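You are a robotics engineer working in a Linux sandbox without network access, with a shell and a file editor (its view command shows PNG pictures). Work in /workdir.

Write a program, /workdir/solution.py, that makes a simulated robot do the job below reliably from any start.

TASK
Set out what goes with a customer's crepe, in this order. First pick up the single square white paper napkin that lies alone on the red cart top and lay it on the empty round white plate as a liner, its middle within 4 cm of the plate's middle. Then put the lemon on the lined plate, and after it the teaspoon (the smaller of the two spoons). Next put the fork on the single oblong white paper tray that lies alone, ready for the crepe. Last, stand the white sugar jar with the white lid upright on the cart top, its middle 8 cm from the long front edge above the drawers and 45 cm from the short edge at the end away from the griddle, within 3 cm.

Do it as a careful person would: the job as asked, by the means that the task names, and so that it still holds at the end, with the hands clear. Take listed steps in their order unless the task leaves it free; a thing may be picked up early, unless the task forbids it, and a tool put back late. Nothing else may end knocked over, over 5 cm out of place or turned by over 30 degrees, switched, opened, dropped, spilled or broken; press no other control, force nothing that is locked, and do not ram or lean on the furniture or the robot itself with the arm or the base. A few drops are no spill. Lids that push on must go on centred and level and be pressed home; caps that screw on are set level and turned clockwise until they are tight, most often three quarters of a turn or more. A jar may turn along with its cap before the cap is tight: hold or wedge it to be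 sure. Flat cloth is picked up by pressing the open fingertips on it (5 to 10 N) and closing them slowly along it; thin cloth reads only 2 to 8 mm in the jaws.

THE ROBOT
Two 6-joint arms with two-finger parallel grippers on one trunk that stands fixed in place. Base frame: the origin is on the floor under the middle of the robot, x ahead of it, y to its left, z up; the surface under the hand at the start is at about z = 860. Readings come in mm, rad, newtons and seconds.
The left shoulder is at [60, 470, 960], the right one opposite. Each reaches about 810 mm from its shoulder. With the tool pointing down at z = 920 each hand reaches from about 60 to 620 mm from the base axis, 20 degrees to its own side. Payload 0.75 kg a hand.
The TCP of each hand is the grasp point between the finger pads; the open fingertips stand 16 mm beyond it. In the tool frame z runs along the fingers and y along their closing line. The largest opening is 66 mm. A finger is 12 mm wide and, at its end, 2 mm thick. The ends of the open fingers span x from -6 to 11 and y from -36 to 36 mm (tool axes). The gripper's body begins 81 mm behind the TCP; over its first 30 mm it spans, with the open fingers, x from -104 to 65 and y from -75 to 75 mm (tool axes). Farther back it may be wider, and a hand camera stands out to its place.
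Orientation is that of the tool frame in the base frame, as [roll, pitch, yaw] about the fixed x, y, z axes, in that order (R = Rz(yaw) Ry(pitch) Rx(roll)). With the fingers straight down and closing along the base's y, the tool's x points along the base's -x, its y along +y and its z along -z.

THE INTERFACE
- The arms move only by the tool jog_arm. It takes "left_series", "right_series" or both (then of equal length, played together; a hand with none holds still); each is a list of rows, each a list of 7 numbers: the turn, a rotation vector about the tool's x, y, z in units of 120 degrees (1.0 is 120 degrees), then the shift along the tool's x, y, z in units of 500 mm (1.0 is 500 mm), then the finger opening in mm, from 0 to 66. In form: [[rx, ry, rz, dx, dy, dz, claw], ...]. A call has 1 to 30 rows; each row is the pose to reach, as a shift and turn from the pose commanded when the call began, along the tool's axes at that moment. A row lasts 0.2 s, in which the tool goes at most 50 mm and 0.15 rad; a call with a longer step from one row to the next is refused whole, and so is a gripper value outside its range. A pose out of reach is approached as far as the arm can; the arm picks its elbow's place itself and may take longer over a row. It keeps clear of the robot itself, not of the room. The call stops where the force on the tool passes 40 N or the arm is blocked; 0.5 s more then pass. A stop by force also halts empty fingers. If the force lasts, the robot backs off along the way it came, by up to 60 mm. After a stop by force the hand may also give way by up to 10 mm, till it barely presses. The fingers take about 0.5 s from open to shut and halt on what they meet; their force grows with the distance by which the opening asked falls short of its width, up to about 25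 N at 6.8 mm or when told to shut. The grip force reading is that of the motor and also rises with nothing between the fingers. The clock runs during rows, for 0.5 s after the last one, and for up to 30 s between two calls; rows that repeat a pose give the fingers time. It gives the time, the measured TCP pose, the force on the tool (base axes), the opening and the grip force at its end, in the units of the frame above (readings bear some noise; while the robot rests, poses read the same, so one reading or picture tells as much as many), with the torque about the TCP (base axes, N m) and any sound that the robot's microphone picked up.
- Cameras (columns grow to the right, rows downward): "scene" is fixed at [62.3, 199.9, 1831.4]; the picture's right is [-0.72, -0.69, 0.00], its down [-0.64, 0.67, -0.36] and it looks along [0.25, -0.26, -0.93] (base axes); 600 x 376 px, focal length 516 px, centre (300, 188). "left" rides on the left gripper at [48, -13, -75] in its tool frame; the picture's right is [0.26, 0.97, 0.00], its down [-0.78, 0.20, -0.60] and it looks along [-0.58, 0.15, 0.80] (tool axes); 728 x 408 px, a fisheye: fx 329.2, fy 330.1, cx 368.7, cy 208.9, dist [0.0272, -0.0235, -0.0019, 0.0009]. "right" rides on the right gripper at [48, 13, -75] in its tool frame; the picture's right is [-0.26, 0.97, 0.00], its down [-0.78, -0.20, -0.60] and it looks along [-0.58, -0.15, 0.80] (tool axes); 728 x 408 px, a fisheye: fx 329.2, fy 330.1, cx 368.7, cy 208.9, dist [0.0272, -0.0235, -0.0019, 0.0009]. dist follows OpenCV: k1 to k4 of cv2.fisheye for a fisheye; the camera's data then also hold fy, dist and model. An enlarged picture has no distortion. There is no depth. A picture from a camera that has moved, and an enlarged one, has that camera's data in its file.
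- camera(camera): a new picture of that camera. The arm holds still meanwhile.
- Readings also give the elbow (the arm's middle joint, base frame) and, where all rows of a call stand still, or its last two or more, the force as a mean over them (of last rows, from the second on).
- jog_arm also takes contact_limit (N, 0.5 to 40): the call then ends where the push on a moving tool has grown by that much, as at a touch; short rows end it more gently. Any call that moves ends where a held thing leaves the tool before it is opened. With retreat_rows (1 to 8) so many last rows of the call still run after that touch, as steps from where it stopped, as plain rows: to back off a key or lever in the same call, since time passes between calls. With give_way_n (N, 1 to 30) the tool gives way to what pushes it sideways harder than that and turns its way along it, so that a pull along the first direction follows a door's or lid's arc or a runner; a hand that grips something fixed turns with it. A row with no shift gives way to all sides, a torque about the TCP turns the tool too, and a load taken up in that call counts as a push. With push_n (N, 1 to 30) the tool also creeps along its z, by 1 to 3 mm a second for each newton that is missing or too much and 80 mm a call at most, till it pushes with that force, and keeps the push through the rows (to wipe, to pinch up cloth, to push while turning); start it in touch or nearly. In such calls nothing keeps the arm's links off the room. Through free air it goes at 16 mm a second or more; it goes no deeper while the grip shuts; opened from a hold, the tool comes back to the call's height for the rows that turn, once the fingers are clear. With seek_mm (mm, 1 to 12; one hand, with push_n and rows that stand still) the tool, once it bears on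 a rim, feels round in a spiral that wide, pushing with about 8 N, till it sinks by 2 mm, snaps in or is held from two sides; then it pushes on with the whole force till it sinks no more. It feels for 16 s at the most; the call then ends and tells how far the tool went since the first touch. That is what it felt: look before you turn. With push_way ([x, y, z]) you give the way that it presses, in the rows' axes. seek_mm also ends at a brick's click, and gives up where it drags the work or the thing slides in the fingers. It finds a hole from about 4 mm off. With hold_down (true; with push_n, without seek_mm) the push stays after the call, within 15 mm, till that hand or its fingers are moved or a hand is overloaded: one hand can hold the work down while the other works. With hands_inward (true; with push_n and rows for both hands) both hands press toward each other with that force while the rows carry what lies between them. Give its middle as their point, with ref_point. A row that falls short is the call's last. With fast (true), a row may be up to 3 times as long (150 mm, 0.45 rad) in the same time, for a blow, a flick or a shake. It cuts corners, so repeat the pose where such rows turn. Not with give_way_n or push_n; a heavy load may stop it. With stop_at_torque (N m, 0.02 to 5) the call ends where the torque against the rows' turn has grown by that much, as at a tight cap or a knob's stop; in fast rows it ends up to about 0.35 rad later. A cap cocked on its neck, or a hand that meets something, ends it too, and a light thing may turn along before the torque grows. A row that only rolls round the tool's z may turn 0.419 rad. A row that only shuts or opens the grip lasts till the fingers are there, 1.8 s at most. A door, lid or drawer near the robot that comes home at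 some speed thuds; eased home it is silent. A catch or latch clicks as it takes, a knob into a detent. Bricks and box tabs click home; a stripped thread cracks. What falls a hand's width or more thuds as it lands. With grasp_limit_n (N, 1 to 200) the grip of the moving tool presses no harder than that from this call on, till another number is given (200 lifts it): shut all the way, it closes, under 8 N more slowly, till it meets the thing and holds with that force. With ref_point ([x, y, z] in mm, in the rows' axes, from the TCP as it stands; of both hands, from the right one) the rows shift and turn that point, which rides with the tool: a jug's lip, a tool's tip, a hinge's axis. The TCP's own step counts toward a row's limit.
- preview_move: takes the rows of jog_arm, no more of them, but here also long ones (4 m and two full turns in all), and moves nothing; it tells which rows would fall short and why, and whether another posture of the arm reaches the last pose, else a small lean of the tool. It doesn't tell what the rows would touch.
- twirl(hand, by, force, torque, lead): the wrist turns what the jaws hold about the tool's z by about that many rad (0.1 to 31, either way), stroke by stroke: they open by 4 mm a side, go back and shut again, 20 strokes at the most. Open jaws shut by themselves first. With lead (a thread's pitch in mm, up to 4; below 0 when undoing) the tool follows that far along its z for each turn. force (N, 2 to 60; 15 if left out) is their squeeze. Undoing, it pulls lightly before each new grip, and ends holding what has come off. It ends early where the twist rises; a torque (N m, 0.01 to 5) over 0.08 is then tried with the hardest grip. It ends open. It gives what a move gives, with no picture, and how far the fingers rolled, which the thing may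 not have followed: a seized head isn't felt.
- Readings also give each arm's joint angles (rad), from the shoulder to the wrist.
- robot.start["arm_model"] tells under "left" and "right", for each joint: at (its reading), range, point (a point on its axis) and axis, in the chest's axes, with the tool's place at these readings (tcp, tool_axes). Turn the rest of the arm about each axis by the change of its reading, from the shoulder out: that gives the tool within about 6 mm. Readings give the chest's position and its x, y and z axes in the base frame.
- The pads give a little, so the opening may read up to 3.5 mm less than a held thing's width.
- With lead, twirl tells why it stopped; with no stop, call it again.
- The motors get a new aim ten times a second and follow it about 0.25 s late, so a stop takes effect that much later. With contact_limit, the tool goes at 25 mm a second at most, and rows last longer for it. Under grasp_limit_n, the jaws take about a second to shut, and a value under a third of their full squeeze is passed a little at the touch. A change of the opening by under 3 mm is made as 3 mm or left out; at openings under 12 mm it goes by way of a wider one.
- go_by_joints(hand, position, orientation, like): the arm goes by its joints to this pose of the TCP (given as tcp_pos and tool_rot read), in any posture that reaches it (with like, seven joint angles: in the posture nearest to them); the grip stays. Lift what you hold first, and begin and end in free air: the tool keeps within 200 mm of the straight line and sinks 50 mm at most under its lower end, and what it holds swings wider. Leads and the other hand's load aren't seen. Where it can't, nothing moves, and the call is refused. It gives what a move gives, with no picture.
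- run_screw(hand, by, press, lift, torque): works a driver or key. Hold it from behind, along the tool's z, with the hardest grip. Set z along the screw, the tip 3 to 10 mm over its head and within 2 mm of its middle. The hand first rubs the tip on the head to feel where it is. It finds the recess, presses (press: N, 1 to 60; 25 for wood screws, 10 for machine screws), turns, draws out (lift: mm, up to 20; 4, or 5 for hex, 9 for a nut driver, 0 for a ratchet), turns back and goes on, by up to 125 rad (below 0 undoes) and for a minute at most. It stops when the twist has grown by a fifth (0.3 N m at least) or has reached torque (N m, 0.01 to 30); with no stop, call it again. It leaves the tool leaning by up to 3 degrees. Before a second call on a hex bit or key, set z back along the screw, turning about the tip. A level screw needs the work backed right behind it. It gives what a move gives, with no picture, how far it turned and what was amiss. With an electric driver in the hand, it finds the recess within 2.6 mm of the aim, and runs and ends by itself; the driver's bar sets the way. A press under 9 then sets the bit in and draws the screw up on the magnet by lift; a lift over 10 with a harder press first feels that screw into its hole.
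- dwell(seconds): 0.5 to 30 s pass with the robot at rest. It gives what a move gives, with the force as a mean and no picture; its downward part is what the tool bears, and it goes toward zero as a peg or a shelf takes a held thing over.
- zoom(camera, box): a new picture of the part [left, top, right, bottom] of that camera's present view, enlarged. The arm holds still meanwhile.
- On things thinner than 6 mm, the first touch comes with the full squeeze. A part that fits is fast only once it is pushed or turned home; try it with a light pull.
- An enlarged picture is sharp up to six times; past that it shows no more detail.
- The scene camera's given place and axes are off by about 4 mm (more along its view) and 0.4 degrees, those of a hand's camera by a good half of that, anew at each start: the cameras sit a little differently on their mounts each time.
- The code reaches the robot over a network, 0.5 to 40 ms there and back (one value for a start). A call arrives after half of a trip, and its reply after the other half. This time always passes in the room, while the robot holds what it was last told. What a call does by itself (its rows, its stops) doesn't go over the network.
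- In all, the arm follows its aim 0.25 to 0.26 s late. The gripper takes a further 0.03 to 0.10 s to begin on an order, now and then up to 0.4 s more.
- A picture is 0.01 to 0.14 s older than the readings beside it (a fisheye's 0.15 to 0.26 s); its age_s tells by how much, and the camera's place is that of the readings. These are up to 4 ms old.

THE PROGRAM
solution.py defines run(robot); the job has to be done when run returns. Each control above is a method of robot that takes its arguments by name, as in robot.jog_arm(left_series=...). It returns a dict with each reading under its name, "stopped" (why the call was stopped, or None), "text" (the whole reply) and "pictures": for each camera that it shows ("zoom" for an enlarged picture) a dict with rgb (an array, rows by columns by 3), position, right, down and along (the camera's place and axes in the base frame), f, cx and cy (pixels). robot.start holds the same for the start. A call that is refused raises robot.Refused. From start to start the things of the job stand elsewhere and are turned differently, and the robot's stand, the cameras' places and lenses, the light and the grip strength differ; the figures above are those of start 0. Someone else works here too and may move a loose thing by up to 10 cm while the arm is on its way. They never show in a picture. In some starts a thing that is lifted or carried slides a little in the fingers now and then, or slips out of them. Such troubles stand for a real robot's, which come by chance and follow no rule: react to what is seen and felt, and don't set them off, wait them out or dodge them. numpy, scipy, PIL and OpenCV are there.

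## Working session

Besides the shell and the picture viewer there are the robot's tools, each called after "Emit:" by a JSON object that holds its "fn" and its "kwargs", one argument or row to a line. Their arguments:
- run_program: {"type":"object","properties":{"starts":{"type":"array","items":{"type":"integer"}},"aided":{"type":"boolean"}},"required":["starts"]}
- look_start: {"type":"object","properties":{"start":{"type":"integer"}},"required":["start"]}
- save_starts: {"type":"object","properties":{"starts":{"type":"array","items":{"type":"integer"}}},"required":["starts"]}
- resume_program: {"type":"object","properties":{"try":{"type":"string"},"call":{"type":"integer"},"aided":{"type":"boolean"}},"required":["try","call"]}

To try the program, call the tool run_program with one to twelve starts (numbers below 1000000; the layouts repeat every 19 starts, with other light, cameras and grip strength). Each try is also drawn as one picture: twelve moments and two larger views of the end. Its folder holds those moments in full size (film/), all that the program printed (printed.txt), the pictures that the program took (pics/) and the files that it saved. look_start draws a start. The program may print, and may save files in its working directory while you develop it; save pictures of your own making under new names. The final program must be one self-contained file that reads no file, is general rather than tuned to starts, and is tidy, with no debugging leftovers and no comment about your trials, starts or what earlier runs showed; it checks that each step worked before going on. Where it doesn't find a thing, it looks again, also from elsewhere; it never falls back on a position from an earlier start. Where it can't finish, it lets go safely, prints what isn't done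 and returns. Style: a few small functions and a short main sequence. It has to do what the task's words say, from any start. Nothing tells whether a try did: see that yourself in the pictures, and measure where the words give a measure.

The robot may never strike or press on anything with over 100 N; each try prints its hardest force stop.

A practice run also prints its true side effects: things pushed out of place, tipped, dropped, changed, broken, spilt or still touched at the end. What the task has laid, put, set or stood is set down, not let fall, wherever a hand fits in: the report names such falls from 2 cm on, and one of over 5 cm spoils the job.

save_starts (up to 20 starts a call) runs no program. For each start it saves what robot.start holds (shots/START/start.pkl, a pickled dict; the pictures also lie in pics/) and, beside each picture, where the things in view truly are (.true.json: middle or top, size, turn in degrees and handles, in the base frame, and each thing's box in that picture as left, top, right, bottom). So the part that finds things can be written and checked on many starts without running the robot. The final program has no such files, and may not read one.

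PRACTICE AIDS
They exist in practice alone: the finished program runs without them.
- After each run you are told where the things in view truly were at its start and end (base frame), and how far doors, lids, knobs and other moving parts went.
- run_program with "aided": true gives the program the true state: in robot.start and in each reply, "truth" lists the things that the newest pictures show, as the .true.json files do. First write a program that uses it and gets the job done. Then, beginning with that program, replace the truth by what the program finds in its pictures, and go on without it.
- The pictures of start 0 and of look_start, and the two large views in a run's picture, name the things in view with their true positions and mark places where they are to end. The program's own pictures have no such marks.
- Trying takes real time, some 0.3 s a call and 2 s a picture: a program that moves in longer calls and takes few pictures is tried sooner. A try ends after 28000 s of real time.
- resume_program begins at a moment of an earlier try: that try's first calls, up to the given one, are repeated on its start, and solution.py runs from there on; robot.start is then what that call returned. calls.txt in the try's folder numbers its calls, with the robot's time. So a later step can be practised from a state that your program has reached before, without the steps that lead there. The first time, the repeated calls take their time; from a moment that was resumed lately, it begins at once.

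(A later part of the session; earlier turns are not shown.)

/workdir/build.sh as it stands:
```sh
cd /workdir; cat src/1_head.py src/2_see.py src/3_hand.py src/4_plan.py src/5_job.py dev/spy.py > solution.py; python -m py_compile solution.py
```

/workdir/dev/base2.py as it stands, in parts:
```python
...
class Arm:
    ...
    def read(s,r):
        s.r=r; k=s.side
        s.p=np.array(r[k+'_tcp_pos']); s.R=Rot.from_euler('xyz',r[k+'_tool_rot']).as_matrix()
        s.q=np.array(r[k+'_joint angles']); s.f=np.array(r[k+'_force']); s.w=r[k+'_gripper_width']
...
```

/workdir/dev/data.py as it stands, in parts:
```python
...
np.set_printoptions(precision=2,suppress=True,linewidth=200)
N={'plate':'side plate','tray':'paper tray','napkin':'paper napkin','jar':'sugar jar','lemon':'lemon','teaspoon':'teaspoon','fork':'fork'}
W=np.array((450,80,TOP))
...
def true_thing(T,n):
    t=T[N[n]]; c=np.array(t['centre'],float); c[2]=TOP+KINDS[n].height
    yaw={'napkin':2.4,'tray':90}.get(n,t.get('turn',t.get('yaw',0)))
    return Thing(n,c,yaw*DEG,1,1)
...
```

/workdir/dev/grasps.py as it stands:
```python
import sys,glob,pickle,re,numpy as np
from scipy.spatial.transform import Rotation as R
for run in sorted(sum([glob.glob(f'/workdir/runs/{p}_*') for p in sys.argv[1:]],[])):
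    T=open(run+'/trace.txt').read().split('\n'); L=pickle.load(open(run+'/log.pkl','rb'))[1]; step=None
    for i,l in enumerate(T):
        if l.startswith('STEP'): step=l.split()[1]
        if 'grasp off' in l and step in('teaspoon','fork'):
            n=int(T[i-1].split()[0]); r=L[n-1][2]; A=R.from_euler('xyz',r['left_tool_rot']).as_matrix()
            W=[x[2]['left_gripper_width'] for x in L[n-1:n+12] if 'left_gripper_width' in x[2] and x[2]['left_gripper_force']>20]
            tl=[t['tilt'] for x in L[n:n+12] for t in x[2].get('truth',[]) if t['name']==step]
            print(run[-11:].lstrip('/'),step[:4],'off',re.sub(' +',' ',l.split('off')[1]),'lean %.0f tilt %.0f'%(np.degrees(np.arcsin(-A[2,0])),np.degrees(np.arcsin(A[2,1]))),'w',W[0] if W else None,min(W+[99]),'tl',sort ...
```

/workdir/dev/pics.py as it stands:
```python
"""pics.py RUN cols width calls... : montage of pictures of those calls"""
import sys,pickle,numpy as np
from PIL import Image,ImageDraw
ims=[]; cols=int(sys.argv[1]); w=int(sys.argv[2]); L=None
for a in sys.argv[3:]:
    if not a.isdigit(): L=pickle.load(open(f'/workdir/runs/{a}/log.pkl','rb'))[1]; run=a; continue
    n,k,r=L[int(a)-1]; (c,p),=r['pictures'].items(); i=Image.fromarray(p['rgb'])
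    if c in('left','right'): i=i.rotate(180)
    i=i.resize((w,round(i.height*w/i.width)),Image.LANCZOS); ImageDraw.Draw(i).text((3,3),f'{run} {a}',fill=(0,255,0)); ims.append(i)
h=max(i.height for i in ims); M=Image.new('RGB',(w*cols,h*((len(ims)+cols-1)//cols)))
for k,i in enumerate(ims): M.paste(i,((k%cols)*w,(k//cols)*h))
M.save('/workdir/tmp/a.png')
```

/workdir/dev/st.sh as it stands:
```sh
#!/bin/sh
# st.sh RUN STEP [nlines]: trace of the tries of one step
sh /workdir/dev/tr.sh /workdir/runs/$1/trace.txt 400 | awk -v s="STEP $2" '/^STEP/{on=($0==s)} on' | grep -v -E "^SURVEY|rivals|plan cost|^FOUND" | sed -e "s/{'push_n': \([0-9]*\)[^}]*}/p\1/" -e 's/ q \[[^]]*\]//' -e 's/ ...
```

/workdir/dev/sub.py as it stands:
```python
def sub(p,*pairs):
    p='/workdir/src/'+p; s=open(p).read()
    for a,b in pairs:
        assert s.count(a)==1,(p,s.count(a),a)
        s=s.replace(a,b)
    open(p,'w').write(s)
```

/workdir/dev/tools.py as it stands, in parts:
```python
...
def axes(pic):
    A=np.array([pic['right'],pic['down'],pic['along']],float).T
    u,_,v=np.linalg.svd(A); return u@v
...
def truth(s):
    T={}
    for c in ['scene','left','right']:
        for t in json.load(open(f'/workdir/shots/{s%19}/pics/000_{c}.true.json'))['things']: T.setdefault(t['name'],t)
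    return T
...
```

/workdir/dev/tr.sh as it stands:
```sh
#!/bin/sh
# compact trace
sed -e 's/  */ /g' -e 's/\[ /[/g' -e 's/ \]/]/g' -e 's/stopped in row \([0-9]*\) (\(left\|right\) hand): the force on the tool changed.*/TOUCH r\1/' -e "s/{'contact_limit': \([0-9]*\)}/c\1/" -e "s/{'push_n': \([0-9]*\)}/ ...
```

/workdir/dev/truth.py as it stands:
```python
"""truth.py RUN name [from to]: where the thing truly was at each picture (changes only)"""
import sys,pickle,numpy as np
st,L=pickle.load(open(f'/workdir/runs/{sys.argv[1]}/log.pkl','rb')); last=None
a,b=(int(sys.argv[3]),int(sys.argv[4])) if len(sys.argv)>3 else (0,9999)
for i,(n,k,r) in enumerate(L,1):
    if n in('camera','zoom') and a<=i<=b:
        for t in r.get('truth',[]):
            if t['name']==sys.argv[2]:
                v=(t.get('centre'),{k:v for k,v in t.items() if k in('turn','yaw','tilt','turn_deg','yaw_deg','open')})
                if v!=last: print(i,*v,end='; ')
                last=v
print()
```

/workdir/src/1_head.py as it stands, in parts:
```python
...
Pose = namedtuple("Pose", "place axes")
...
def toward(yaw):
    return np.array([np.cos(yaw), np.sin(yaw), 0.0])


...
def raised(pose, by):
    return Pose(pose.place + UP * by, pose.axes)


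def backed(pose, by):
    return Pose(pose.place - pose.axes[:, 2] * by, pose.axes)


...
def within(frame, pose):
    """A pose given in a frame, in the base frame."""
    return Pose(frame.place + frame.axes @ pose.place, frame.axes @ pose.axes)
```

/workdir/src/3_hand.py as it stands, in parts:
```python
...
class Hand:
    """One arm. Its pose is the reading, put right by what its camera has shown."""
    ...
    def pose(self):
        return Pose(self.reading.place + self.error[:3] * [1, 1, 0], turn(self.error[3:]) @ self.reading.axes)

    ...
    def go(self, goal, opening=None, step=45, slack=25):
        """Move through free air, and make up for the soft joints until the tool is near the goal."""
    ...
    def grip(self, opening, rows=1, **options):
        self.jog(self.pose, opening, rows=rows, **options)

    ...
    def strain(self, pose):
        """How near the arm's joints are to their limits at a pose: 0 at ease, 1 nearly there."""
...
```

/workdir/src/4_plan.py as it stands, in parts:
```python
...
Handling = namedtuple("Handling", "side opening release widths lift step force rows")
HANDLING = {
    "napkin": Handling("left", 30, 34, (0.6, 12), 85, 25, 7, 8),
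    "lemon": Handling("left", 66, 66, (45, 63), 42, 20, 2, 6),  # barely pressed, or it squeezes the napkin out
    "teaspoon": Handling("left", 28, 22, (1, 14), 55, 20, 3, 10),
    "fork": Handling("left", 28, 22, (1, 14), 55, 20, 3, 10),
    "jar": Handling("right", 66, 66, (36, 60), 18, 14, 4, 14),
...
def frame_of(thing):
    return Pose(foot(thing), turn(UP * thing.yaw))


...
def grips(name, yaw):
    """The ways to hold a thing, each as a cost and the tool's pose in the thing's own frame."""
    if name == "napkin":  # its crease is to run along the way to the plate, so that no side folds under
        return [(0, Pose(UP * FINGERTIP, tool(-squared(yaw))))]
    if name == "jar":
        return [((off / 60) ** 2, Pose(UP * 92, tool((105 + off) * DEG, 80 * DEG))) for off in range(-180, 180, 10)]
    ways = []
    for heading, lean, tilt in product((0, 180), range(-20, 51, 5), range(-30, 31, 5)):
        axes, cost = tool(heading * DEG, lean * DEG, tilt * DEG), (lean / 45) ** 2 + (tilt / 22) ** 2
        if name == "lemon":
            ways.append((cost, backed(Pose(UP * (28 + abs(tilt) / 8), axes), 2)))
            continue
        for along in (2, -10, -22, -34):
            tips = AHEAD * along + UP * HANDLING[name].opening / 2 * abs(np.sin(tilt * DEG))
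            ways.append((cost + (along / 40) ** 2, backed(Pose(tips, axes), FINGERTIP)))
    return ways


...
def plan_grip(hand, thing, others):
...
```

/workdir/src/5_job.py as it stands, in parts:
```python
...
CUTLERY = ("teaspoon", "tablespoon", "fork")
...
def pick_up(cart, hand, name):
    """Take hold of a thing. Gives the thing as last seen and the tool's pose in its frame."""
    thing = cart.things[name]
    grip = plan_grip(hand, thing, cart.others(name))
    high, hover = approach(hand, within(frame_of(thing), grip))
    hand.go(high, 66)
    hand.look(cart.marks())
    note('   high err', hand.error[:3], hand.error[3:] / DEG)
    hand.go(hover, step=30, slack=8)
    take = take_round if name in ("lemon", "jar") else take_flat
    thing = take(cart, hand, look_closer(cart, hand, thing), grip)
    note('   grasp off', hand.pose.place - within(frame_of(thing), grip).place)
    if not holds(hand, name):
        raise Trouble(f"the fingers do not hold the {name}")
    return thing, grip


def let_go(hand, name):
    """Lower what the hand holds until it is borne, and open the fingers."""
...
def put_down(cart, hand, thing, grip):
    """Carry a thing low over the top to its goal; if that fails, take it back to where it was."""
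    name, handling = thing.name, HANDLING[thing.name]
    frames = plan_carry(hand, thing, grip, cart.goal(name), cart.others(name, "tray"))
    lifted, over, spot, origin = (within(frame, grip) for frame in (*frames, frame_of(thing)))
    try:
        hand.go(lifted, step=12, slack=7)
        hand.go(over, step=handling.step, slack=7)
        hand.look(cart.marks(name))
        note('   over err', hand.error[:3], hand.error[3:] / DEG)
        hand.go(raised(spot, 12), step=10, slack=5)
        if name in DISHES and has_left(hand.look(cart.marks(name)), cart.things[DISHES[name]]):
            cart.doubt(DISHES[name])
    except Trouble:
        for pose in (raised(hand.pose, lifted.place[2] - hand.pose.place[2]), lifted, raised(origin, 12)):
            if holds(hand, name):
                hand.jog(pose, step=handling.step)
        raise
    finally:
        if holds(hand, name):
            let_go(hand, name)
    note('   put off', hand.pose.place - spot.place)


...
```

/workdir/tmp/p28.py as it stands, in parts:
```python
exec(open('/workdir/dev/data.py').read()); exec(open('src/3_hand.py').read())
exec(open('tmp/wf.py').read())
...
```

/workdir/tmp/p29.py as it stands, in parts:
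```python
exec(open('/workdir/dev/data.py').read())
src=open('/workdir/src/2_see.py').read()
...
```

```bash
cd /workdir && for r in runs/022_*; do echo $r; grep TRIAL $r/trace.txt | cut -c7- | paste - - ; done
```

```text
runs/022_start115
runs/022_start12
A -25 tilt 8 side 1.7 dz 7.6 w 6.2 6.2  	B -25 tilt 8 side 2.9 dz 7.9 w 6.0 2.0 ROLLED [5]
B 2 tilt 8 side 6.3 dz 10.0 w 4.7 4.6  	A 2 tilt 8 side 2.7 dz 10.2 w 4.8 4.7  
A -25 tilt -8 side -3.3 dz 10.8 w 1.4 1.4 ROLLED [13]	B -25 tilt -8 side -3.9 dz 10.9 w 5.5 5.5  
B 2 tilt -8 side -2.4 dz 11.0 w 3.8 3.8  	A 2 tilt -8 side -2.9 dz 11.2 w 3.8 4.0  
A -25 tilt 8 side -7.5 dz 7.0 w 5.4 5.0  	B -25 tilt 8 side -7.9 dz 6.7 w 1.8 1.8 ROLLED [13]
B 2 tilt 8 side -9.2 dz 9.1 w 0.0 0.0 ROLLED [13]	A 2 tilt 8 side -8.2 dz 9.8 w 0.0 0.0 ROLLED [13]
A -25 tilt -8 side 10.9 dz 10.9 w 0.0 0.0 ROLLED [13]	
runs/022_start18
runs/022_start2
A -25 tilt 8 side 11.1 dz 2.9 w 0.0 0.0 ROLLED [18]	B -25 tilt 8 side 8.7 dz 2.5 w 0.0 0.0 ROLLED [18]
B 2 tilt 8 side 5.5 dz 3.0 w 0.0 0.0 ROLLED [18]	A 2 tilt 8 side 10.9 dz 2.7 w 0.0 0.0 ROLLED [18]
A -25 tilt -8 side -5.5 dz 11.8 w 0.0 0.0 ROLLED [13]	B -25 tilt -8 side -11.4 dz 4.2 w 0.0 0.0 ROLLED [18]
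B 2 tilt -8 side -8.5 dz 6.6 w 0.0 0.0 ROLLED [3]	A 2 tilt -8 side -9.9 dz 4.0 w 0.0 0.0 ROLLED [5]
A -25 tilt 8 side -5.2 dz 3.0 w 0.0 0.0 ROLLED [5]	
```

```bash
cd /workdir && cat > tmp/p30.py <<'EOF'
exec(open('/workdir/dev/data.py').read()); exec(open('src/3_hand.py').read()); src=open('src/4_plan.py').read()
class R: start={}
hand=Hand(R,'left'); rows=[[] for _ in range(19)]
for a,b in eval(sys.argv[1]):
    exec(src.replace('(tilt / 22)',f'(tilt / {a})').replace('(along / 40)',f'(along / {b})'))
    for s in range(19):
        T=truth(s); t=true_thing(T,'teaspoon'); pl=true_thing(T,'plate')
        O=[true_thing(T,n) for n in ('plate','jar','fork')]+[true_thing(T,'lemon')._replace(place=pl.place+[0,27,15])]
        g=plan_grip(hand,t,O); G=within(frame_of(t),g); tips=backed(g,-16).place
        rows[s].append('al %3.0f lean %3.0f tilt %3.0f st %.1f'%(tips[0],np.degrees(np.arcsin(-g.axes[2,0])),np.degrees(np.arcsin(g.axes[2,1])),hand.strain(G)))
for s in range(19): t=truth(s)['teaspoon']; print(s,t['centre'][:2],t['yaw'],' | '.join(rows[s]))
EOF
python tmp/p30.py "[(22,40),(12,20)]"; grep -h -A30 -E "STEP (teaspoon|fork)" runs/0{14,21}_*/trace.txt | grep "put off" | tr -s ' ' | tr '\n' ' '
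```

```text
0 [554.0, 20.0] -67.0 al -10 lean  30 tilt   0 st 0.2 | al   2 lean  30 tilt   4 st 0.2
1 [584.0, 43.0] 164.0 al   2 lean  35 tilt   0 st 0.1 | al   2 lean  35 tilt   0 st 0.1
2 [558.0, 70.0] 138.0 al   2 lean  25 tilt   0 st 0.0 | al   2 lean  25 tilt   0 st 0.0
3 [601.0, 92.0] -10.0 al -10 lean  25 tilt  -5 st 0.1 | al   2 lean  30 tilt   0 st 0.2
4 [538.0, 70.0] -117.0 al   2 lean  15 tilt  14 st 0.1 | al   2 lean  35 tilt   8 st 0.3
5 [593.0, -36.0] 3.0 al -22 lean  45 tilt -14 st 0.3 | al -10 lean  45 tilt -11 st 0.9
6 [575.0, 92.0] 13.0 al -10 lean  20 tilt  -9 st 0.1 | al   2 lean  30 tilt  -4 st 0.1
7 [552.0, 34.0] -83.0 al -10 lean  30 tilt   4 st 0.1 | al   2 lean  35 tilt   4 st 0.0
8 [670.0, 107.0] -177.0 al   2 lean  45 tilt  -7 st 0.1 | al   2 lean  45 tilt  -4 st 0.4
9 [607.0, 32.0] 9.0 al -10 lean  40 tilt -11 st 0.2 | al -10 lean  45 tilt  -7 st 0.3
10 [608.0, -5.0] -30.0 al -10 lean  45 tilt   0 st 0.1 | al -10 lean  45 tilt   0 st 0.1
11 [553.0, 77.0] 117.0 al   2 lean  20 tilt   5 st 0.0 | al   2 lean  20 tilt   0 st 0.2
12 [560.0, 88.0] -37.0 al   2 lean  20 tilt   0 st 0.1 | al   2 lean  20 tilt   0 st 0.1
13 [565.0, 77.0] 112.0 al   2 lean  25 tilt   0 st 0.1 | al   2 lean  25 tilt   0 st 0.1
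14 [586.0, 137.0] 15.0 al -10 lean  20 tilt  -5 st 0.0 | al   2 lean  30 tilt   0 st 0.0
15 [575.0, 7.0] -42.0 al -10 lean  35 tilt   4 st 0.0 | al   2 lean  40 tilt   0 st 0.0
16 [664.0, 69.0] -3.0 al -10 lean  45 tilt  -7 st 0.2 | al -10 lean  45 tilt  -7 st 0.2
17 [649.0, 110.0] 176.0 al   2 lean  35 tilt  -8 st 0.1 | al   2 lean  40 tilt   0 st 0.3
18 [584.0, 73.0] 170.0 al   2 lean  30 tilt   0 st 0.1 | al   2 lean  30 tilt   0 st 0.1
 put off [-1.7 1.3 6.9]  put off [-2.7 -0.7 3.2]  put off [-0.5 -0.4 2.3] 
```

```bash
cd /workdir && cat > tmp/e5.py <<'EOF'
import sys; sys.path.insert(0,'/workdir/dev')
from sub import sub
sub('4_plan.py',
('''        for along in (2, -10, -22, -34):
''','''        for along in (2, -10, -22, -34):  # a handle may roll in the fingers, least so at its neck and untilted
'''),
('ways.append((cost + (along / 40) ** 2,','ways.append((cost + (tilt / 18) ** 2 + (along / 28) ** 2,'),
('"teaspoon": Handling("left", 28, 22, (1, 14), 55, 20, 3, 10)','"teaspoon": Handling("left", 28, 22, (0.6, 14), 55, 20, 3, 12)'),
('"fork": Handling("left", 28, 22, (1, 14), 55, 20, 3, 10)','"fork": Handling("left", 28, 22, (0.6, 14), 55, 20, 3, 12)'))
sub('5_job.py',
('''    return thing, grip


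def let_go''','''    miss = toward(0) * 0 + frame_of(thing).axes.T @ (hand.pose.place - frame_of(thing).place) - grip.place
    closing = grip.axes[:, 1]  # along this line the fingers have drawn the thing to their middle
    return thing, Pose(grip.place + miss - closing * (closing @ miss), grip.axes)


def let_go'''),
('toward(0) * 0 + ',''),
('''        hand.go(raised(spot, 12), step=10, slack=5)
''','''        hand.go(raised(spot, clear), step=10, slack=5)
'''),
('''lifted, raised(origin, 12)):''','''lifted, raised(origin, clear)):'''),
('''    name, handling = thing.name, HANDLING[thing.name]
    frames =''','''    name, handling = thing.name, HANDLING[thing.name]
    clear = 20 if name in CUTLERY else 12  # a piece that has rolled on edge hangs lower
    frames ='''))
EOF
python tmp/e5.py && sh build.sh
```

```text
(no output)
```

Emit:
{"fn": "run_program", "kwargs": {
  "starts": [115,118,100,104,111,130],
  "aided": true
}}

```text
start 115: the program ran to its end; ended at 320 s after 175 calls; force stops 0; side effects: teaspoon tipped; picture: runs/023_start115/film.png
truly, at the start (base frame, mm): paper napkin middle [290.0, 280.0, 860.0], its own corners [[227.0, 338.0, 860.0], [232.0, 217.0, 860.0], [353.0, 222.0, 860.0], [348.0, 343.0, 860.0]], 100% lying open; side plate middle [480.0, 260.0, 870.0], turned -90.0 degrees; lemon middle [448.0, 78.0, 888.0], turned 45.0 degrees; teaspoon middle [584.0, 43.0, 867.0], turned 164.0 degrees; fork middle [370.0, 50.0, 871.0], turned -90.0 degrees; paper tray middle [270.0, 50.0, 864.0], turned 0.0 degrees; sugar jar middle [450.0, -100.0, 928.0], turned -90.0 degrees; cart front strip top [320.0, 540.0, 860.0], turned -90.0 degrees; white sugar lid middle [450.0, -100.0, 994.0], turned -90.0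 degrees; steel ladle tray middle [715.0, 297.0, 868.0], turned -89.0 degrees; crepe middle [620.0, -250.0, 866.0], its own corners [[534.0, -164.0, 866.0], [533.0, -337.0, 866.0], [707.0, -337.0, 866.0], [695.0, -149.0, 866.0]], 100% lying open; crepe platter middle [620.0, -250.0, 869.0], turned -90.0 degrees
truly, at the end (base frame, mm): paper napkin middle [483.0, 265.0, 871.0], its own corners [[429.0, 312.0, 868.0], [420.0, 223.0, 876.0], [535.0, 209.0, 871.0], [539.0, 309.0, 872.0]], 83% lying open; side plate middle [480.0, 260.0, 870.0], turned -90.0 degrees; lemon middle [476.0, 287.0, 895.0], turned 5.0 degrees; teaspoon middle [486.0, 219.0, 873.0], turned -168.0 degrees; fork middle [271.0, 50.0, 874.0], turned -88.0 degrees; paper tray middle [270.0, 51.0, 864.0], turned 0.0 degrees; sugar jar middle [279.0, -157.0, 928.0], turned -90.0 degrees; cart front strip top [320.0, 540.0, 860.0], turned -90.0 degrees; white sugar lid middle [279.0, -157.0, 994.0], turned -90.0 degrees
the left hand was stopped: stopped in row 7 (left hand): the held thing left the tool; the commanded pose is now the measured one

start 118: the program ran to its end; ended at 276 s after 154 calls; force stops 0; side effects: none; picture: runs/023_start118/film.png
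truly, at the start (base frame, mm): paper napkin middle [290.0, 330.0, 860.0], its own corners [[228.0, 388.0, 860.0], [232.0, 267.0, 860.0], [353.0, 272.0, 860.0], [348.0, 393.0, 860.0]], 100% lying open; side plate middle [480.0, 310.0, 870.0], turned -90.0 degrees; lemon middle [440.0, 50.0, 888.0], turned -85.0 degrees; teaspoon middle [538.0, 70.0, 867.0], turned -117.0 degrees; fork middle [370.0, 100.0, 871.0], turned -90.0 degrees; paper tray middle [270.0, 100.0, 864.0], turned 0.0 degrees; sugar jar middle [450.0, -50.0, 928.0], turned -90.0 degrees; cart front strip top [320.0, 590.0, 860.0], turned -90.0 degrees; white sugar lid middle [450.0, -50.0, 994.0], turned -90.0 degrees; crepe griddle plug middle [510.0, 593.0, 978.0], turned 180.0 degrees; crepe middle [620.0, -200.0, 866.0], its own corners [[534.0, -114.0, 866.0], [533.0, -287.0, 866.0], [707.0, -287.0, 866.0], [695.0, -99.0, 866.0]], 100% lying open; crepe platter middle [620.0, -200.0, 869.0], turned -90.0 degrees
truly, at the end (base frame, mm): paper napkin middle [479.0, 314.0, 871.0], its own corners [[431.0, 360.0, 867.0], [420.0, 268.0, 866.0], [538.0, 265.0, 871.0], [533.0, 360.0, 874.0]], 85% lying open; side plate middle [480.0, 310.0, 870.0], turned -90.0 degrees; lemon middle [485.0, 336.0, 895.0], turned -4.0 degrees; teaspoon middle [453.0, 272.0, 878.0], turned -39.0 degrees; fork middle [268.0, 101.0, 874.0], turned -88.0 degrees; paper tray middle [270.0, 100.0, 864.0], turned 0.0 degrees; sugar jar middle [273.0, -102.0, 928.0], turned -90.0 degrees; cart front strip top [320.0, 590.0, 860.0], turned -90.0 degrees; white sugar lid middle [273.0, -102.0, 994.0], turned -90.0 degrees

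start 100: the program ran to its end; ended at 265 s after 144 calls; force stops 0; side effects: none; picture: runs/023_start100/film.png
truly, at the start (base frame, mm): paper napkin middle [290.0, 230.0, 860.0], its own corners [[227.0, 288.0, 860.0], [232.0, 167.0, 860.0], [353.0, 172.0, 860.0], [348.0, 293.0, 860.0]], 100% lying open; side plate middle [480.0, 210.0, 870.0], turned -90.0 degrees; lemon middle [439.0, 15.0, 888.0], turned 179.0 degrees; teaspoon middle [593.0, -36.0, 867.0], turned 3.0 degrees; fork middle [370.0, 0.0, 871.0], turned -90.0 degrees; paper tray middle [270.0, 0.0, 864.0], turned 0.0 degrees; sugar jar middle [450.0, -150.0, 928.0], turned -90.0 degrees; cart front strip top [320.0, 490.0, 860.0], turned -90.0 degrees; white sugar lid middle [450.0, -150.0, 994.0], turned -90.0 degrees; crepe middle [620.0, -300.0, 866.0], its own corners [[534.0, -214.0, 866.0], [533.0, -387.0, 866.0], [707.0, -387.0, 866.0], [695.0, -199.0, 866.0]], 100% lying open; crepe platter middle [620.0, -300.0, 869.0], turned -90.0 degrees
truly, at the end (base frame, mm): paper napkin middle [480.0, 203.0, 870.0], its own corners [[419.0, 251.0, 866.0], [423.0, 150.0, 873.0], [543.0, 155.0, 874.0], [535.0, 251.0, 868.0]], 89% lying open; side plate middle [480.0, 210.0, 870.0], turned -90.0 degrees; lemon middle [484.0, 234.0, 895.0], turned 179.0 degrees; teaspoon middle [481.0, 171.0, 877.0], turned 23.0 degrees; fork middle [268.0, 1.0, 874.0], turned -89.0 degrees; paper tray middle [270.0, 1.0, 864.0], turned 0.0 degrees; sugar jar middle [276.0, -204.0, 928.0], turned -91.0 degrees; cart front strip top [320.0, 490.0, 860.0], turned -90.0 degrees; white sugar lid middle [276.0, -204.0, 994.0], turned -91.0 degrees

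start 104: the program ran to its end; ended at 263 s after 147 calls; force stops 0; side effects: none; picture: runs/023_start104/film.png
truly, at the start (base frame, mm): paper napkin middle [290.0, 280.0, 860.0], its own corners [[227.0, 338.0, 860.0], [232.0, 217.0, 860.0], [353.0, 222.0, 860.0], [348.0, 343.0, 860.0]], 100% lying open; side plate middle [480.0, 260.0, 870.0], turned -90.0 degrees; lemon middle [444.0, 10.0, 888.0], turned 102.0 degrees; teaspoon middle [607.0, 32.0, 867.0], turned 9.0 degrees; fork middle [370.0, 50.0, 871.0], turned -90.0 degrees; paper tray middle [270.0, 50.0, 864.0], turned 0.0 degrees; sugar jar middle [450.0, -100.0, 928.0], turned -90.0 degrees; cart front strip top [320.0, 540.0, 860.0], turned -90.0 degrees; white sugar lid middle [450.0, -100.0, 994.0], turned -90.0 degrees; crepe griddle plug middle [510.0, 543.0, 978.0], turned -180.0 degrees; steel ladle tray middle [715.0, 297.0, 868.0], turned -89.0 degrees; oil dish middle [680.0, 540.0, 875.0], turned -90.0 degrees; crepe griddle cord middle [511.0, 694.0, 875.0]; crepe middle [620.0, -250.0, 866.0], its own corners [[534.0, -164.0, 866.0], [533.0, -337.0, 866.0], [707.0, -337.0, 866.0], [695.0, -149.0, 866.0]], 100% lying open; crepe platter middle [620.0, -250.0, 869.0], turned -90.0 degrees
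truly, at the end (base frame, mm): paper napkin middle [478.0, 252.0, 870.0], its own corners [[425.0, 310.0, 871.0], [414.0, 225.0, 871.0], [518.0, 185.0, 874.0], [538.0, 292.0, 871.0]], 88% lying open; side plate middle [480.0, 260.0, 870.0], turned -90.0 degrees; lemon middle [485.0, 293.0, 895.0], turned -177.0 degrees; teaspoon middle [492.0, 237.0, 875.0], turned 33.0 degrees; fork middle [266.0, 51.0, 874.0], turned -87.0 degrees; paper tray middle [270.0, 51.0, 864.0], turned 0.0 degrees; sugar jar middle [275.0, -156.0, 928.0], turned -89.0 degrees; cart front strip top [320.0, 540.0, 860.0], turned -90.0 degrees; white sugar lid middle [275.0, -156.0, 994.0], turned -89.0 degrees

start 111: the program ran to its end; ended at 365 s after 207 calls; force stops 2, the hardest at 40 N; side effects: none; picture: runs/023_start111/film.png
truly, at the start (base frame, mm): paper napkin middle [290.0, 280.0, 860.0], its own corners [[227.0, 338.0, 860.0], [232.0, 217.0, 860.0], [353.0, 222.0, 860.0], [348.0, 343.0, 860.0]], 100% lying open; side plate middle [480.0, 260.0, 870.0], turned -90.0 degrees; lemon middle [447.0, 47.0, 888.0], turned 132.0 degrees; teaspoon middle [664.0, 69.0, 867.0], turned -3.0 degrees; fork middle [370.0, 50.0, 871.0], turned -90.0 degrees; paper tray middle [270.0, 50.0, 864.0], turned 0.0 degrees; sugar jar middle [450.0, -100.0, 928.0], turned -90.0 degrees; cart front strip top [320.0, 540.0, 860.0], turned -90.0 degrees; white sugar lid middle [450.0, -100.0, 994.0], turned -90.0 degrees; crepe griddle plug middle [510.0, 543.0, 978.0], turned 180.0 degrees; steel ladle tray middle [715.0, 297.0, 868.0], turned -89.0 degrees; crepe middle [620.0, -250.0, 866.0], its own corners [[534.0, -164.0, 866.0], [533.0, -337.0, 866.0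], [707.0, -337.0, 866.0], [695.0, -149.0, 866.0]], 100% lying open; crepe platter middle [620.0, -250.0, 869.0], turned -90.0 degrees
truly, at the end (base frame, mm): paper napkin middle [475.0, 261.0, 871.0], its own corners [[424.0, 306.0, 866.0], [416.0, 236.0, 866.0], [514.0, 196.0, 866.0], [534.0, 305.0, 873.0]], 79% lying open; side plate middle [480.0, 260.0, 870.0], turned -90.0 degrees; lemon middle [485.0, 288.0, 895.0], turned -178.0 degrees; teaspoon middle [501.0, 236.0, 875.0], turned 51.0 degrees; fork middle [267.0, 49.0, 874.0], turned -89.0 degrees; paper tray middle [271.0, 52.0, 864.0], turned 1.0 degrees; sugar jar middle [278.0, -150.0, 928.0], turned -89.0 degrees; cart front strip top [320.0, 540.0, 860.0], turned -90.0 degrees; white sugar lid middle [278.0, -150.0, 994.0], turned -89.0 degrees
the left hand was stopped: stopped in row 2 (left hand): the force on the tool passed its limit at 40 N (the readings are from after the stop); the commanded pose is now the measured one
the left hand was stopped: stopped in row 2 (left hand): the force on the tool passed its limit at 40 N (the readings are from after the stop); the commanded pose is now the measured one

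start 130: the program ran to its end; ended at 264 s after 149 calls; force stops 0; side effects: none; picture: runs/023_start130/film.png
truly, at the start (base frame, mm): paper napkin middle [290.0, 280.0, 860.0], its own corners [[227.0, 338.0, 860.0], [232.0, 217.0, 860.0], [353.0, 222.0, 860.0], [348.0, 343.0, 860.0]], 100% lying open; side plate middle [480.0, 260.0, 870.0], turned -90.0 degrees; lemon middle [447.0, 47.0, 888.0], turned 132.0 degrees; teaspoon middle [664.0, 69.0, 867.0], turned -3.0 degrees; fork middle [370.0, 50.0, 871.0], turned -90.0 degrees; paper tray middle [270.0, 50.0, 864.0], turned 0.0 degrees; sugar jar middle [450.0, -100.0, 928.0], turned -90.0 degrees; cart front strip top [320.0, 540.0, 860.0], turned -90.0 degrees; white sugar lid middle [450.0, -100.0, 994.0], turned -90.0 degrees; crepe griddle plug middle [510.0, 543.0, 978.0], turned 180.0 degrees; steel ladle tray middle [715.0, 297.0, 868.0], turned -89.0 degrees; oil dish middle [680.0, 540.0, 875.0], turned -90.0 degrees
truly, at the end (base frame, mm): paper napkin middle [478.0, 266.0, 872.0], its own corners [[428.0, 318.0, 872.0], [413.0, 235.0, 884.0], [527.0, 214.0, 866.0], [538.0, 295.0, 871.0]], 75% lying open; side plate middle [480.0, 260.0, 870.0], turned -90.0 degrees; lemon middle [486.0, 291.0, 895.0], turned 179.0 degrees; teaspoon middle [490.0, 229.0, 875.0], turned 23.0 degrees; fork middle [270.0, 49.0, 874.0], turned -89.0 degrees; paper tray middle [270.0, 50.0, 864.0], turned 0.0 degrees; sugar jar middle [274.0, -151.0, 928.0], turned -90.0 degrees; cart front strip top [320.0, 540.0, 860.0], turned -90.0 degrees; white sugar lid middle [274.0, -151.0, 994.0], turned -90.0 degrees
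```

```bash
cd /workdir && python dev/grasps.py 023; for r in runs/023_*; do echo $r $(grep -E "^STEP|put off" $r/trace.txt | tr -s ' ' | sed 's/put off//; s/STEP//' | tr '\n' ' '); done
```

```text
23_start100 teas off  [ 3.7 -1.3 -2.2] lean 45 tilt -9 w 2.0 2.0 tl [80, 81, 82, 83]
23_start100 fork off  [-1. -0. 1.2] lean 9 tilt -2 w 6.4 6.4 tl [1, 2, 3]
23_start104 teas off  [ 6.5 -1.7 10.5] lean 49 tilt -6 w 1.8 1.6 tl [7, 12, 82, 83, 84, 85, 86, 87]
23_start104 fork off  [-3.4 -1. -0.8] lean -1 tilt 4 w 6.3 6.3 tl [0, 1, 2, 3]
23_start111 teas off  [ 3.5 -1.6 11.3] lean 48 tilt -7 w 5.6 5.6 tl [13, 18, 19, 20]
23_start111 teas off  [ 4. -2.1 11. ] lean 48 tilt -7 w 5.9 5.9 tl [0, 11, 12, 13]
23_start111 teas off  [ 3.5 -0.8 11.2] lean 48 tilt -10 w 2.0 2.0 tl [82, 83, 84, 85]
23_start111 fork off  [-2. -0.6 0.2] lean 2 tilt 2 w 6.3 6.3 tl [0, 1, 2]
23_start115 teas off  [ 1.9 -5.9 8. ] lean 38 tilt -0 w 4.4 0.0 tl [15, 176]
23_start115 teas off  [ 0.6 -4.8 5.6] lean 27 tilt 1 w 4.4 4.4 tl [166, 169, 171, 172, 173]
23_start115 fork off  [-2.5 -1. 0.7] lean -1 tilt 2 w 6.0 6.0 tl [0, 1, 2, 3]
23_start118 teas off  [ 3.2 -3.3 -3.1] lean 16 tilt 15 w 4.4 1.9 tl [27, 72, 73, 74, 75, 76, 77]
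23_start118 fork off  [-0.1 0.5 -0.1] lean -3 tilt 1 w 5.9 5.9 tl [0, 1, 2, 3]
23_start130 teas off  [ 4.2 -2.8 11.2] lean 48 tilt -10 w 2.0 2.0 tl [14, 82, 83, 84, 86]
23_start130 fork off  [-2.5 -0.5 0.5] lean 3 tilt 2 w 6.3 6.3 tl [0, 1, 2, 3]
runs/023_start100 napkin [-0. -0.8 0.6] lemon [-2.7 1.3 3.6] teaspoon [-1.4 -1.9 8.7] fork [-1.7 0.4 1.2] jar [ 1.1 0.2 -5.9]
runs/023_start104 napkin [ 2.8 -0. 0.5] lemon [-3.2 1.8 4.3] teaspoon [ 1.1 3.8 -0.1] fork [-1. 3. 2.1] jar [-0.5 1.3 -9.1]
runs/023_start111 napkin [ 1.4 -0.9 0.5] lemon [-0.7 2.2 5.7] teaspoon teaspoon teaspoon [ 1.8 2.2 -6.5] fork [-2.1 0.1 4.9] jar [-0. 0.7 -2.2]
runs/023_start115 napkin [ 4.7 -1.1 0.2] lemon [-0.7 1.8 7.9] teaspoon teaspoon [-0.1 -1. 4.1] fork [1.2 0.3 2.5] jar [0.4 0.4 3.2]
runs/023_start118 napkin [ 0.3 -0.9 -0.2] lemon [-2.5 2.1 5.5] teaspoon [-0.6 0.7 11.4] fork [-0.9 0.7 2.5] jar [-0.3 -0.3 -7. ]
runs/023_start130 napkin [ 5.3 -1.7 0.5] lemon [-1.8 2.9 6.1] teaspoon [ 3. 1.3 -6.5] fork [-0.6 -0.3 7.2] jar [ 0.6 1.8 -1. ]
```

```bash
cd /workdir && sh dev/st.sh 023_start115 teaspoon 22; echo; sh dev/st.sh 023_start111 teaspoon 32 | tail -26; python dev/truth.py 023_start115 teaspoon
```

```text
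STEP teaspoon
59 119.5 l [366.3 184.9 1057.8] F [-9.4 9.4 -4.6] w 66.0 0.0 
 high err [-0.6 7.1 -1.2] [-0.7 1.9 -1.4]
61 122.0 l [521. 55.7 958.3] F [-14.7 16. -0.9] w 66.0 0.1 
 closer teaspoon [585. 43.5 868.] [1.5 -3. 0.] -1 0.78 0.42 err [-0.9 8.2 -0.] [0.1 1.8 -1.4]
63 123.7 l [565.5 42.8 909.1] F [-17.6 16.1 0.7] w 28.0 0.1 
64 125.1 l [573.4 38.2 882.3] F [-17.8 16.2 3.] w 28.0 0.2 
 closer teaspoon [587.5 44. 868.] [4. 0. 0.] -2 0.58 0.33 err [-0.9 8.2 -0.] [0.1 1.8 -1.4]
66 127.6 l [576.1 35.3 881.1] F [-6.3 4.7 9.] w 27.6 0.1 p5 
67 128.8 l [575.4 33.3 881.] F [3.7 -7.2 10.9] w 14.0 0.9 
68 131.1 l [575.4 33.3 881.] F [5.3 -7.9 10.6] w 14.0 0.7 p5 
69 132.2 l [575.6 33.1 881.1] F [-0.2 -2.7 8.5] w 4.4 33.2 
 grasp off [1.9 -5.9 8.]
70 134.2 l [575.5 43.4 904.9] F [-7.1 6.2 -6.1] w 4.4 33.2 
71 135.5 l [579.6 40.6 927.3] F [-0.8 1.8 -8.6] w 4.4 33.0 
72 136.4 l [577.7 37.7 936.3] F [24.4 -23.7 0.2] w 4.4 32.6 
73 138.8 l [519.3 134.9 941.6] F [-0.8 0.2 -1.5] w 0.0 25.1 ['stopped in row 7 : the held thing left the tool
TROUBLE the left hand was stopped: stopped in row 7 : the held thing left the tool
74 140.7 l [519.3 134.9 941.6] F [-0.6 1. 0.3] w 22.0 0.1 
75 142.2 l [507.3 136.7 956.9] F [3.3 -2. -8.1] w 22.0 0.0 
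76 143.6 l [474. 134.1 1012.2] F [11.8 -11.8 -2.5] w 22.0 0.0 
77 145.1 l [389. 199.2 1063.] F [11. -12.2 3.2] w 22.0 0.1 

72 132.5 l [634.4 59.6 884.5] F [-23.2 19.1 3.1] w 27.7 0.0 
 closer teaspoon [681.9 71.1 868.] [22.5 0. 0.] 0 0.60 0.35 err [2.6 12.8 -2.2] [2.9 1.6 1.]
74 135.1 l [636.9 57.8 884.2] F [-13.3 9.1 9.4] w 27.7 0.6 p5 
75 136.2 l [638.1 59.3 883.8] F [-14.1 9.2 9.5] w 14.2 1.5 
76 138.5 l [638.8 58.3 884.] F [5.4 -6.2 10.3] w 13.9 0.8 p5 
77 139.6 l [639.1 58.8 883.8] F [-19.2 18.2 5.4] w 5.6 22.5 
 grasp off [3.5 -1.6 11.3]
78 141.6 l [636. 62.7 912.] F [-17.6 16. -5.] w 5.6 22.0 
79 143.0 l [638.2 60.9 925.6] F [-8.8 6.8 -5.4] w 5.6 21.9 
80 144.1 l [639.6 59. 931.2] F [8.9 -8.3 -5.7] w 5.6 22.0 
81 145.2 l [639.5 60.2 942.1] F [-22.1 19.5 -3.5] w 5.6 22.5 ['stops so far: 1, the hardest at 40 N', 'stopped in row 2 : the force on the t
82 146.1 l [639.6 59.8 940.2] F [4.2 -5.1 1.8] w 5.6 22.2 ['stops so far: 1, the hardest at 40 N']
83 147.0 l [640.1 60.2 938.8] F [12.8 -11.4 3.6] w 5.6 22.1 ['stops so far: 1, the hardest at 40 N']
84 148.1 l [640. 61.1 912.7] F [6.4 -6.4 5.3] w 5.6 22.0 ['stops so far: 1, the hardest at 40 N']
85 151.2 l [641.5 60.2 883.7] F [3.2 -3.3 9.] w 5.6 22.1 p3 ['stops so far: 1, the hardest at 40 N']
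86 152.1 l [641.4 60.1 883.7] F [-4.9 5.7 3.7] w 5.6 22.2 ['stops so far: 1, the hardest at 40 N']
87 153.2 l [639.9 58.1 884.2] F [-8.8 8.8 3.4] w 21.4 0.0 ['stops so far: 1, the hardest at 40 N']
TROUBLE the left hand was stopped: stopped in row 2 : the force on the tool passed its limit at 40 N (the readings are from after the stop)
88 154.7 l [627.4 66.4 884.1] F [23.1 -19.6 -4.5] w 21.4 0.0 ['stops so far: 1, the hardest at 40 N']
89 156.2 l [584.7 72.8 924.3] F [21.3 -19.5 -2.6] w 21.4 0.0 ['stops so far: 1, the hardest at 40 N']
90 158.6 l [394.4 207.7 1068.] F [12.7 -12.7 4.6] w 21.4 0.0 ['stops so far: 1, the hardest at 40 N']
91 161.7 l [35.2 225.2 1120.9] F [2.5 9.9 -11.4] w 66.0 0.2 ['stops so far: 1, the hardest at 40 N']
STEP teaspoon
95 177.2 l [387.1 200.3 1057.6] F [-11. 10.8 -6.3] w 66.0 0.0 ['stops so far: 1, the hardest at 40 N']
 high err [0.8 14.4 -2.4] [2.6 2. 0.4]
97 179.8 l [569.4 73. 942.6] F [-16.1 15.1 0.9] w 66.0 0.1 ['stops so far: 1, the hardest at 40 N']
7 [584.0, 43.0, 867.0] {'yaw': 164.0, 'tilt': 0}; 79 [599.0, 128.0, 868.0] {'yaw': 163.0, 'tilt': 176}; 98 [486.0, 222.0, 927.0] {'yaw': -168.0, 'tilt': 171}; 101 [483.0, 219.0, 891.0] {'yaw': -168.0, 'tilt': 171}; 109 [486.0, 219.0, 873.0] {'yaw': -168.0, 'tilt': 166}; 
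```

```bash
cd /workdir && cat > dev/slips.py <<'EOF'
import glob,pickle,numpy as np,os,sys
for run in sorted(glob.glob('/workdir/runs/0*')):
    if not os.path.exists(run+'/log.pkl') or '022_' in run or os.path.basename(run)<(sys.argv[1:]+['008'])[0]: continue
    L=pickle.load(open(run+'/log.pkl','rb'))[1]; step=None; S={}
    for l in open(run+'/trace.txt'):
        if l.startswith('STEP'): step=l.split()[1]
        if l.split() and l.split()[0].isdigit(): S[int(l.split()[0])]=step
    for i,(n,k,r) in enumerate(L):
        if 'left the tool' in (r.get('stopped') or ''):
            side='left' if 'left_series' in k else 'right'; name={'jar':'sugar jar','napkin':'paper napkin'}.get(S.get(i+1),S.get(i+1))
            nxt=[t for x in L[i+1:] if x[2].get('pictures') for t in x[2].get('truth',[]) if t['name']==name][:1]
            prev=L[i-1][2]
            print(run[14:],i+1,name,r['stopped'][11:17],'from',np.round(prev.get(side+'_tcp_pos',0)),'at',np.round(r[side+'_tcp_pos']),'w',prev.get(side+'_gripper_width'),prev.get(side+'_gripper_force'),r[side+'_gripper_width'],[(t['centre'],t.get('yaw'),t.get('tilt')) for t in nxt])
EOF
python dev/slips.py; python dev/pics.py 2 600 023_start115 65 79
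```

```text
011_start10 75 teaspoon row 4  from [581.  15. 883.] at [585.  12. 906.] w 6.2 20.8 0.0 [([601.0, 2.0, 867.0], -29.0, 5)]
011_start4 68 teaspoon row 2  from [543.  92. 879.] at [543.  92. 879.] w 28.1 0.2 0.0 [([546.0, 65.0, 867.0], -110.0, 18)]
011_start8 110 fork row 7  from [374. 100. 904.] at [275. 100. 914.] w 6.5 30.6 0.0 [([276.0, 109.0, 875.0], -85.0, 3)]
011_start9 132 fork row 6  from [378.   2. 895.] at [378.   2. 888.] w 7.4 21.4 0.0 [([382.0, -6.0, 871.0], -89.0, 0)]
021_start103 109 fork row 6  from [370.  90. 877.] at [371.  95. 906.] w 5.7 32.6 0.0 [([370.0, 112.0, 871.0], -90.0, 0)]
023_start115 73 teaspoon row 7  from [578.  38. 936.] at [519. 135. 942.] w 4.4 32.6 0.0 [([599.0, 128.0, 868.0], 163.0, 176)]
```

```bash
cd /workdir; ls; wc -l src/*.py dev/spy.py; cat src/1_head.py
```

```text
__pycache__
build.sh
dev
pics
runs
shots
solution.py
src
start0
tmp
   70 src/1_head.py
  291 src/2_see.py
  126 src/3_hand.py
  148 src/4_plan.py
  287 src/5_job.py
   22 dev/spy.py
  944 total
"""Set out a napkin, a lemon, a teaspoon, a fork and the sugar jar on the crepe cart.

The fixed camera finds the things and checks each step. A hand's own camera first finds the
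hand's true pose from the outlines of the white dishes, then finds the thing again from close by.
Lengths are in mm and angles in rad, in the base frame.
"""
from collections import namedtuple
from itertools import product

import cv2
import numpy as np
from scipy.ndimage import gaussian_filter, map_coordinates
from scipy.optimize import least_squares
from scipy.spatial import cKDTree
from scipy.spatial.transform import Rotation

TOP = 860.0  # height of the cart top
AHEAD, LEFT, UP = np.eye(3)
DEG = np.pi / 180

Pose = namedtuple("Pose", "place axes")


class Trouble(Exception):
    """A step did not go as planned; the job looks again before it goes on."""


def turn(vector):
    return Rotation.from_rotvec(vector).as_matrix()


def turn_vector(matrix):
    return Rotation.from_matrix(matrix).as_rotvec()


def toward(yaw):
    return np.array([np.cos(yaw), np.sin(yaw), 0.0])


def squared(yaw):
    """The nearest quarter turn."""
    return round(yaw / (90 * DEG)) * 90 * DEG


def apart(a, b):
    """Distance of two points as seen from above."""
    return float(np.hypot(a[0] - b[0], a[1] - b[1]))


def tool(heading, lean=0.0, tilt=0.0):
    """Axes of a tool that points down, tilted to its left, leant forward and turned to a heading."""
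    return turn(UP * heading) @ turn(-LEFT * lean) @ turn(AHEAD * tilt) @ np.diag([-1.0, 1.0, -1.0])


def raised(pose, by):
    return Pose(pose.place + UP * by, pose.axes)


def backed(pose, by):
    return Pose(pose.place - pose.axes[:, 2] * by, pose.axes)


def between(a, b, part):
    return Pose(a.place + part * (b.place - a.place), a.axes @ turn(part * turn_vector(a.axes.T @ b.axes)))


def within(frame, pose):
    """A pose given in a frame, in the base frame."""
    return Pose(frame.place + frame.axes @ pose.place, frame.axes @ pose.axes)
```

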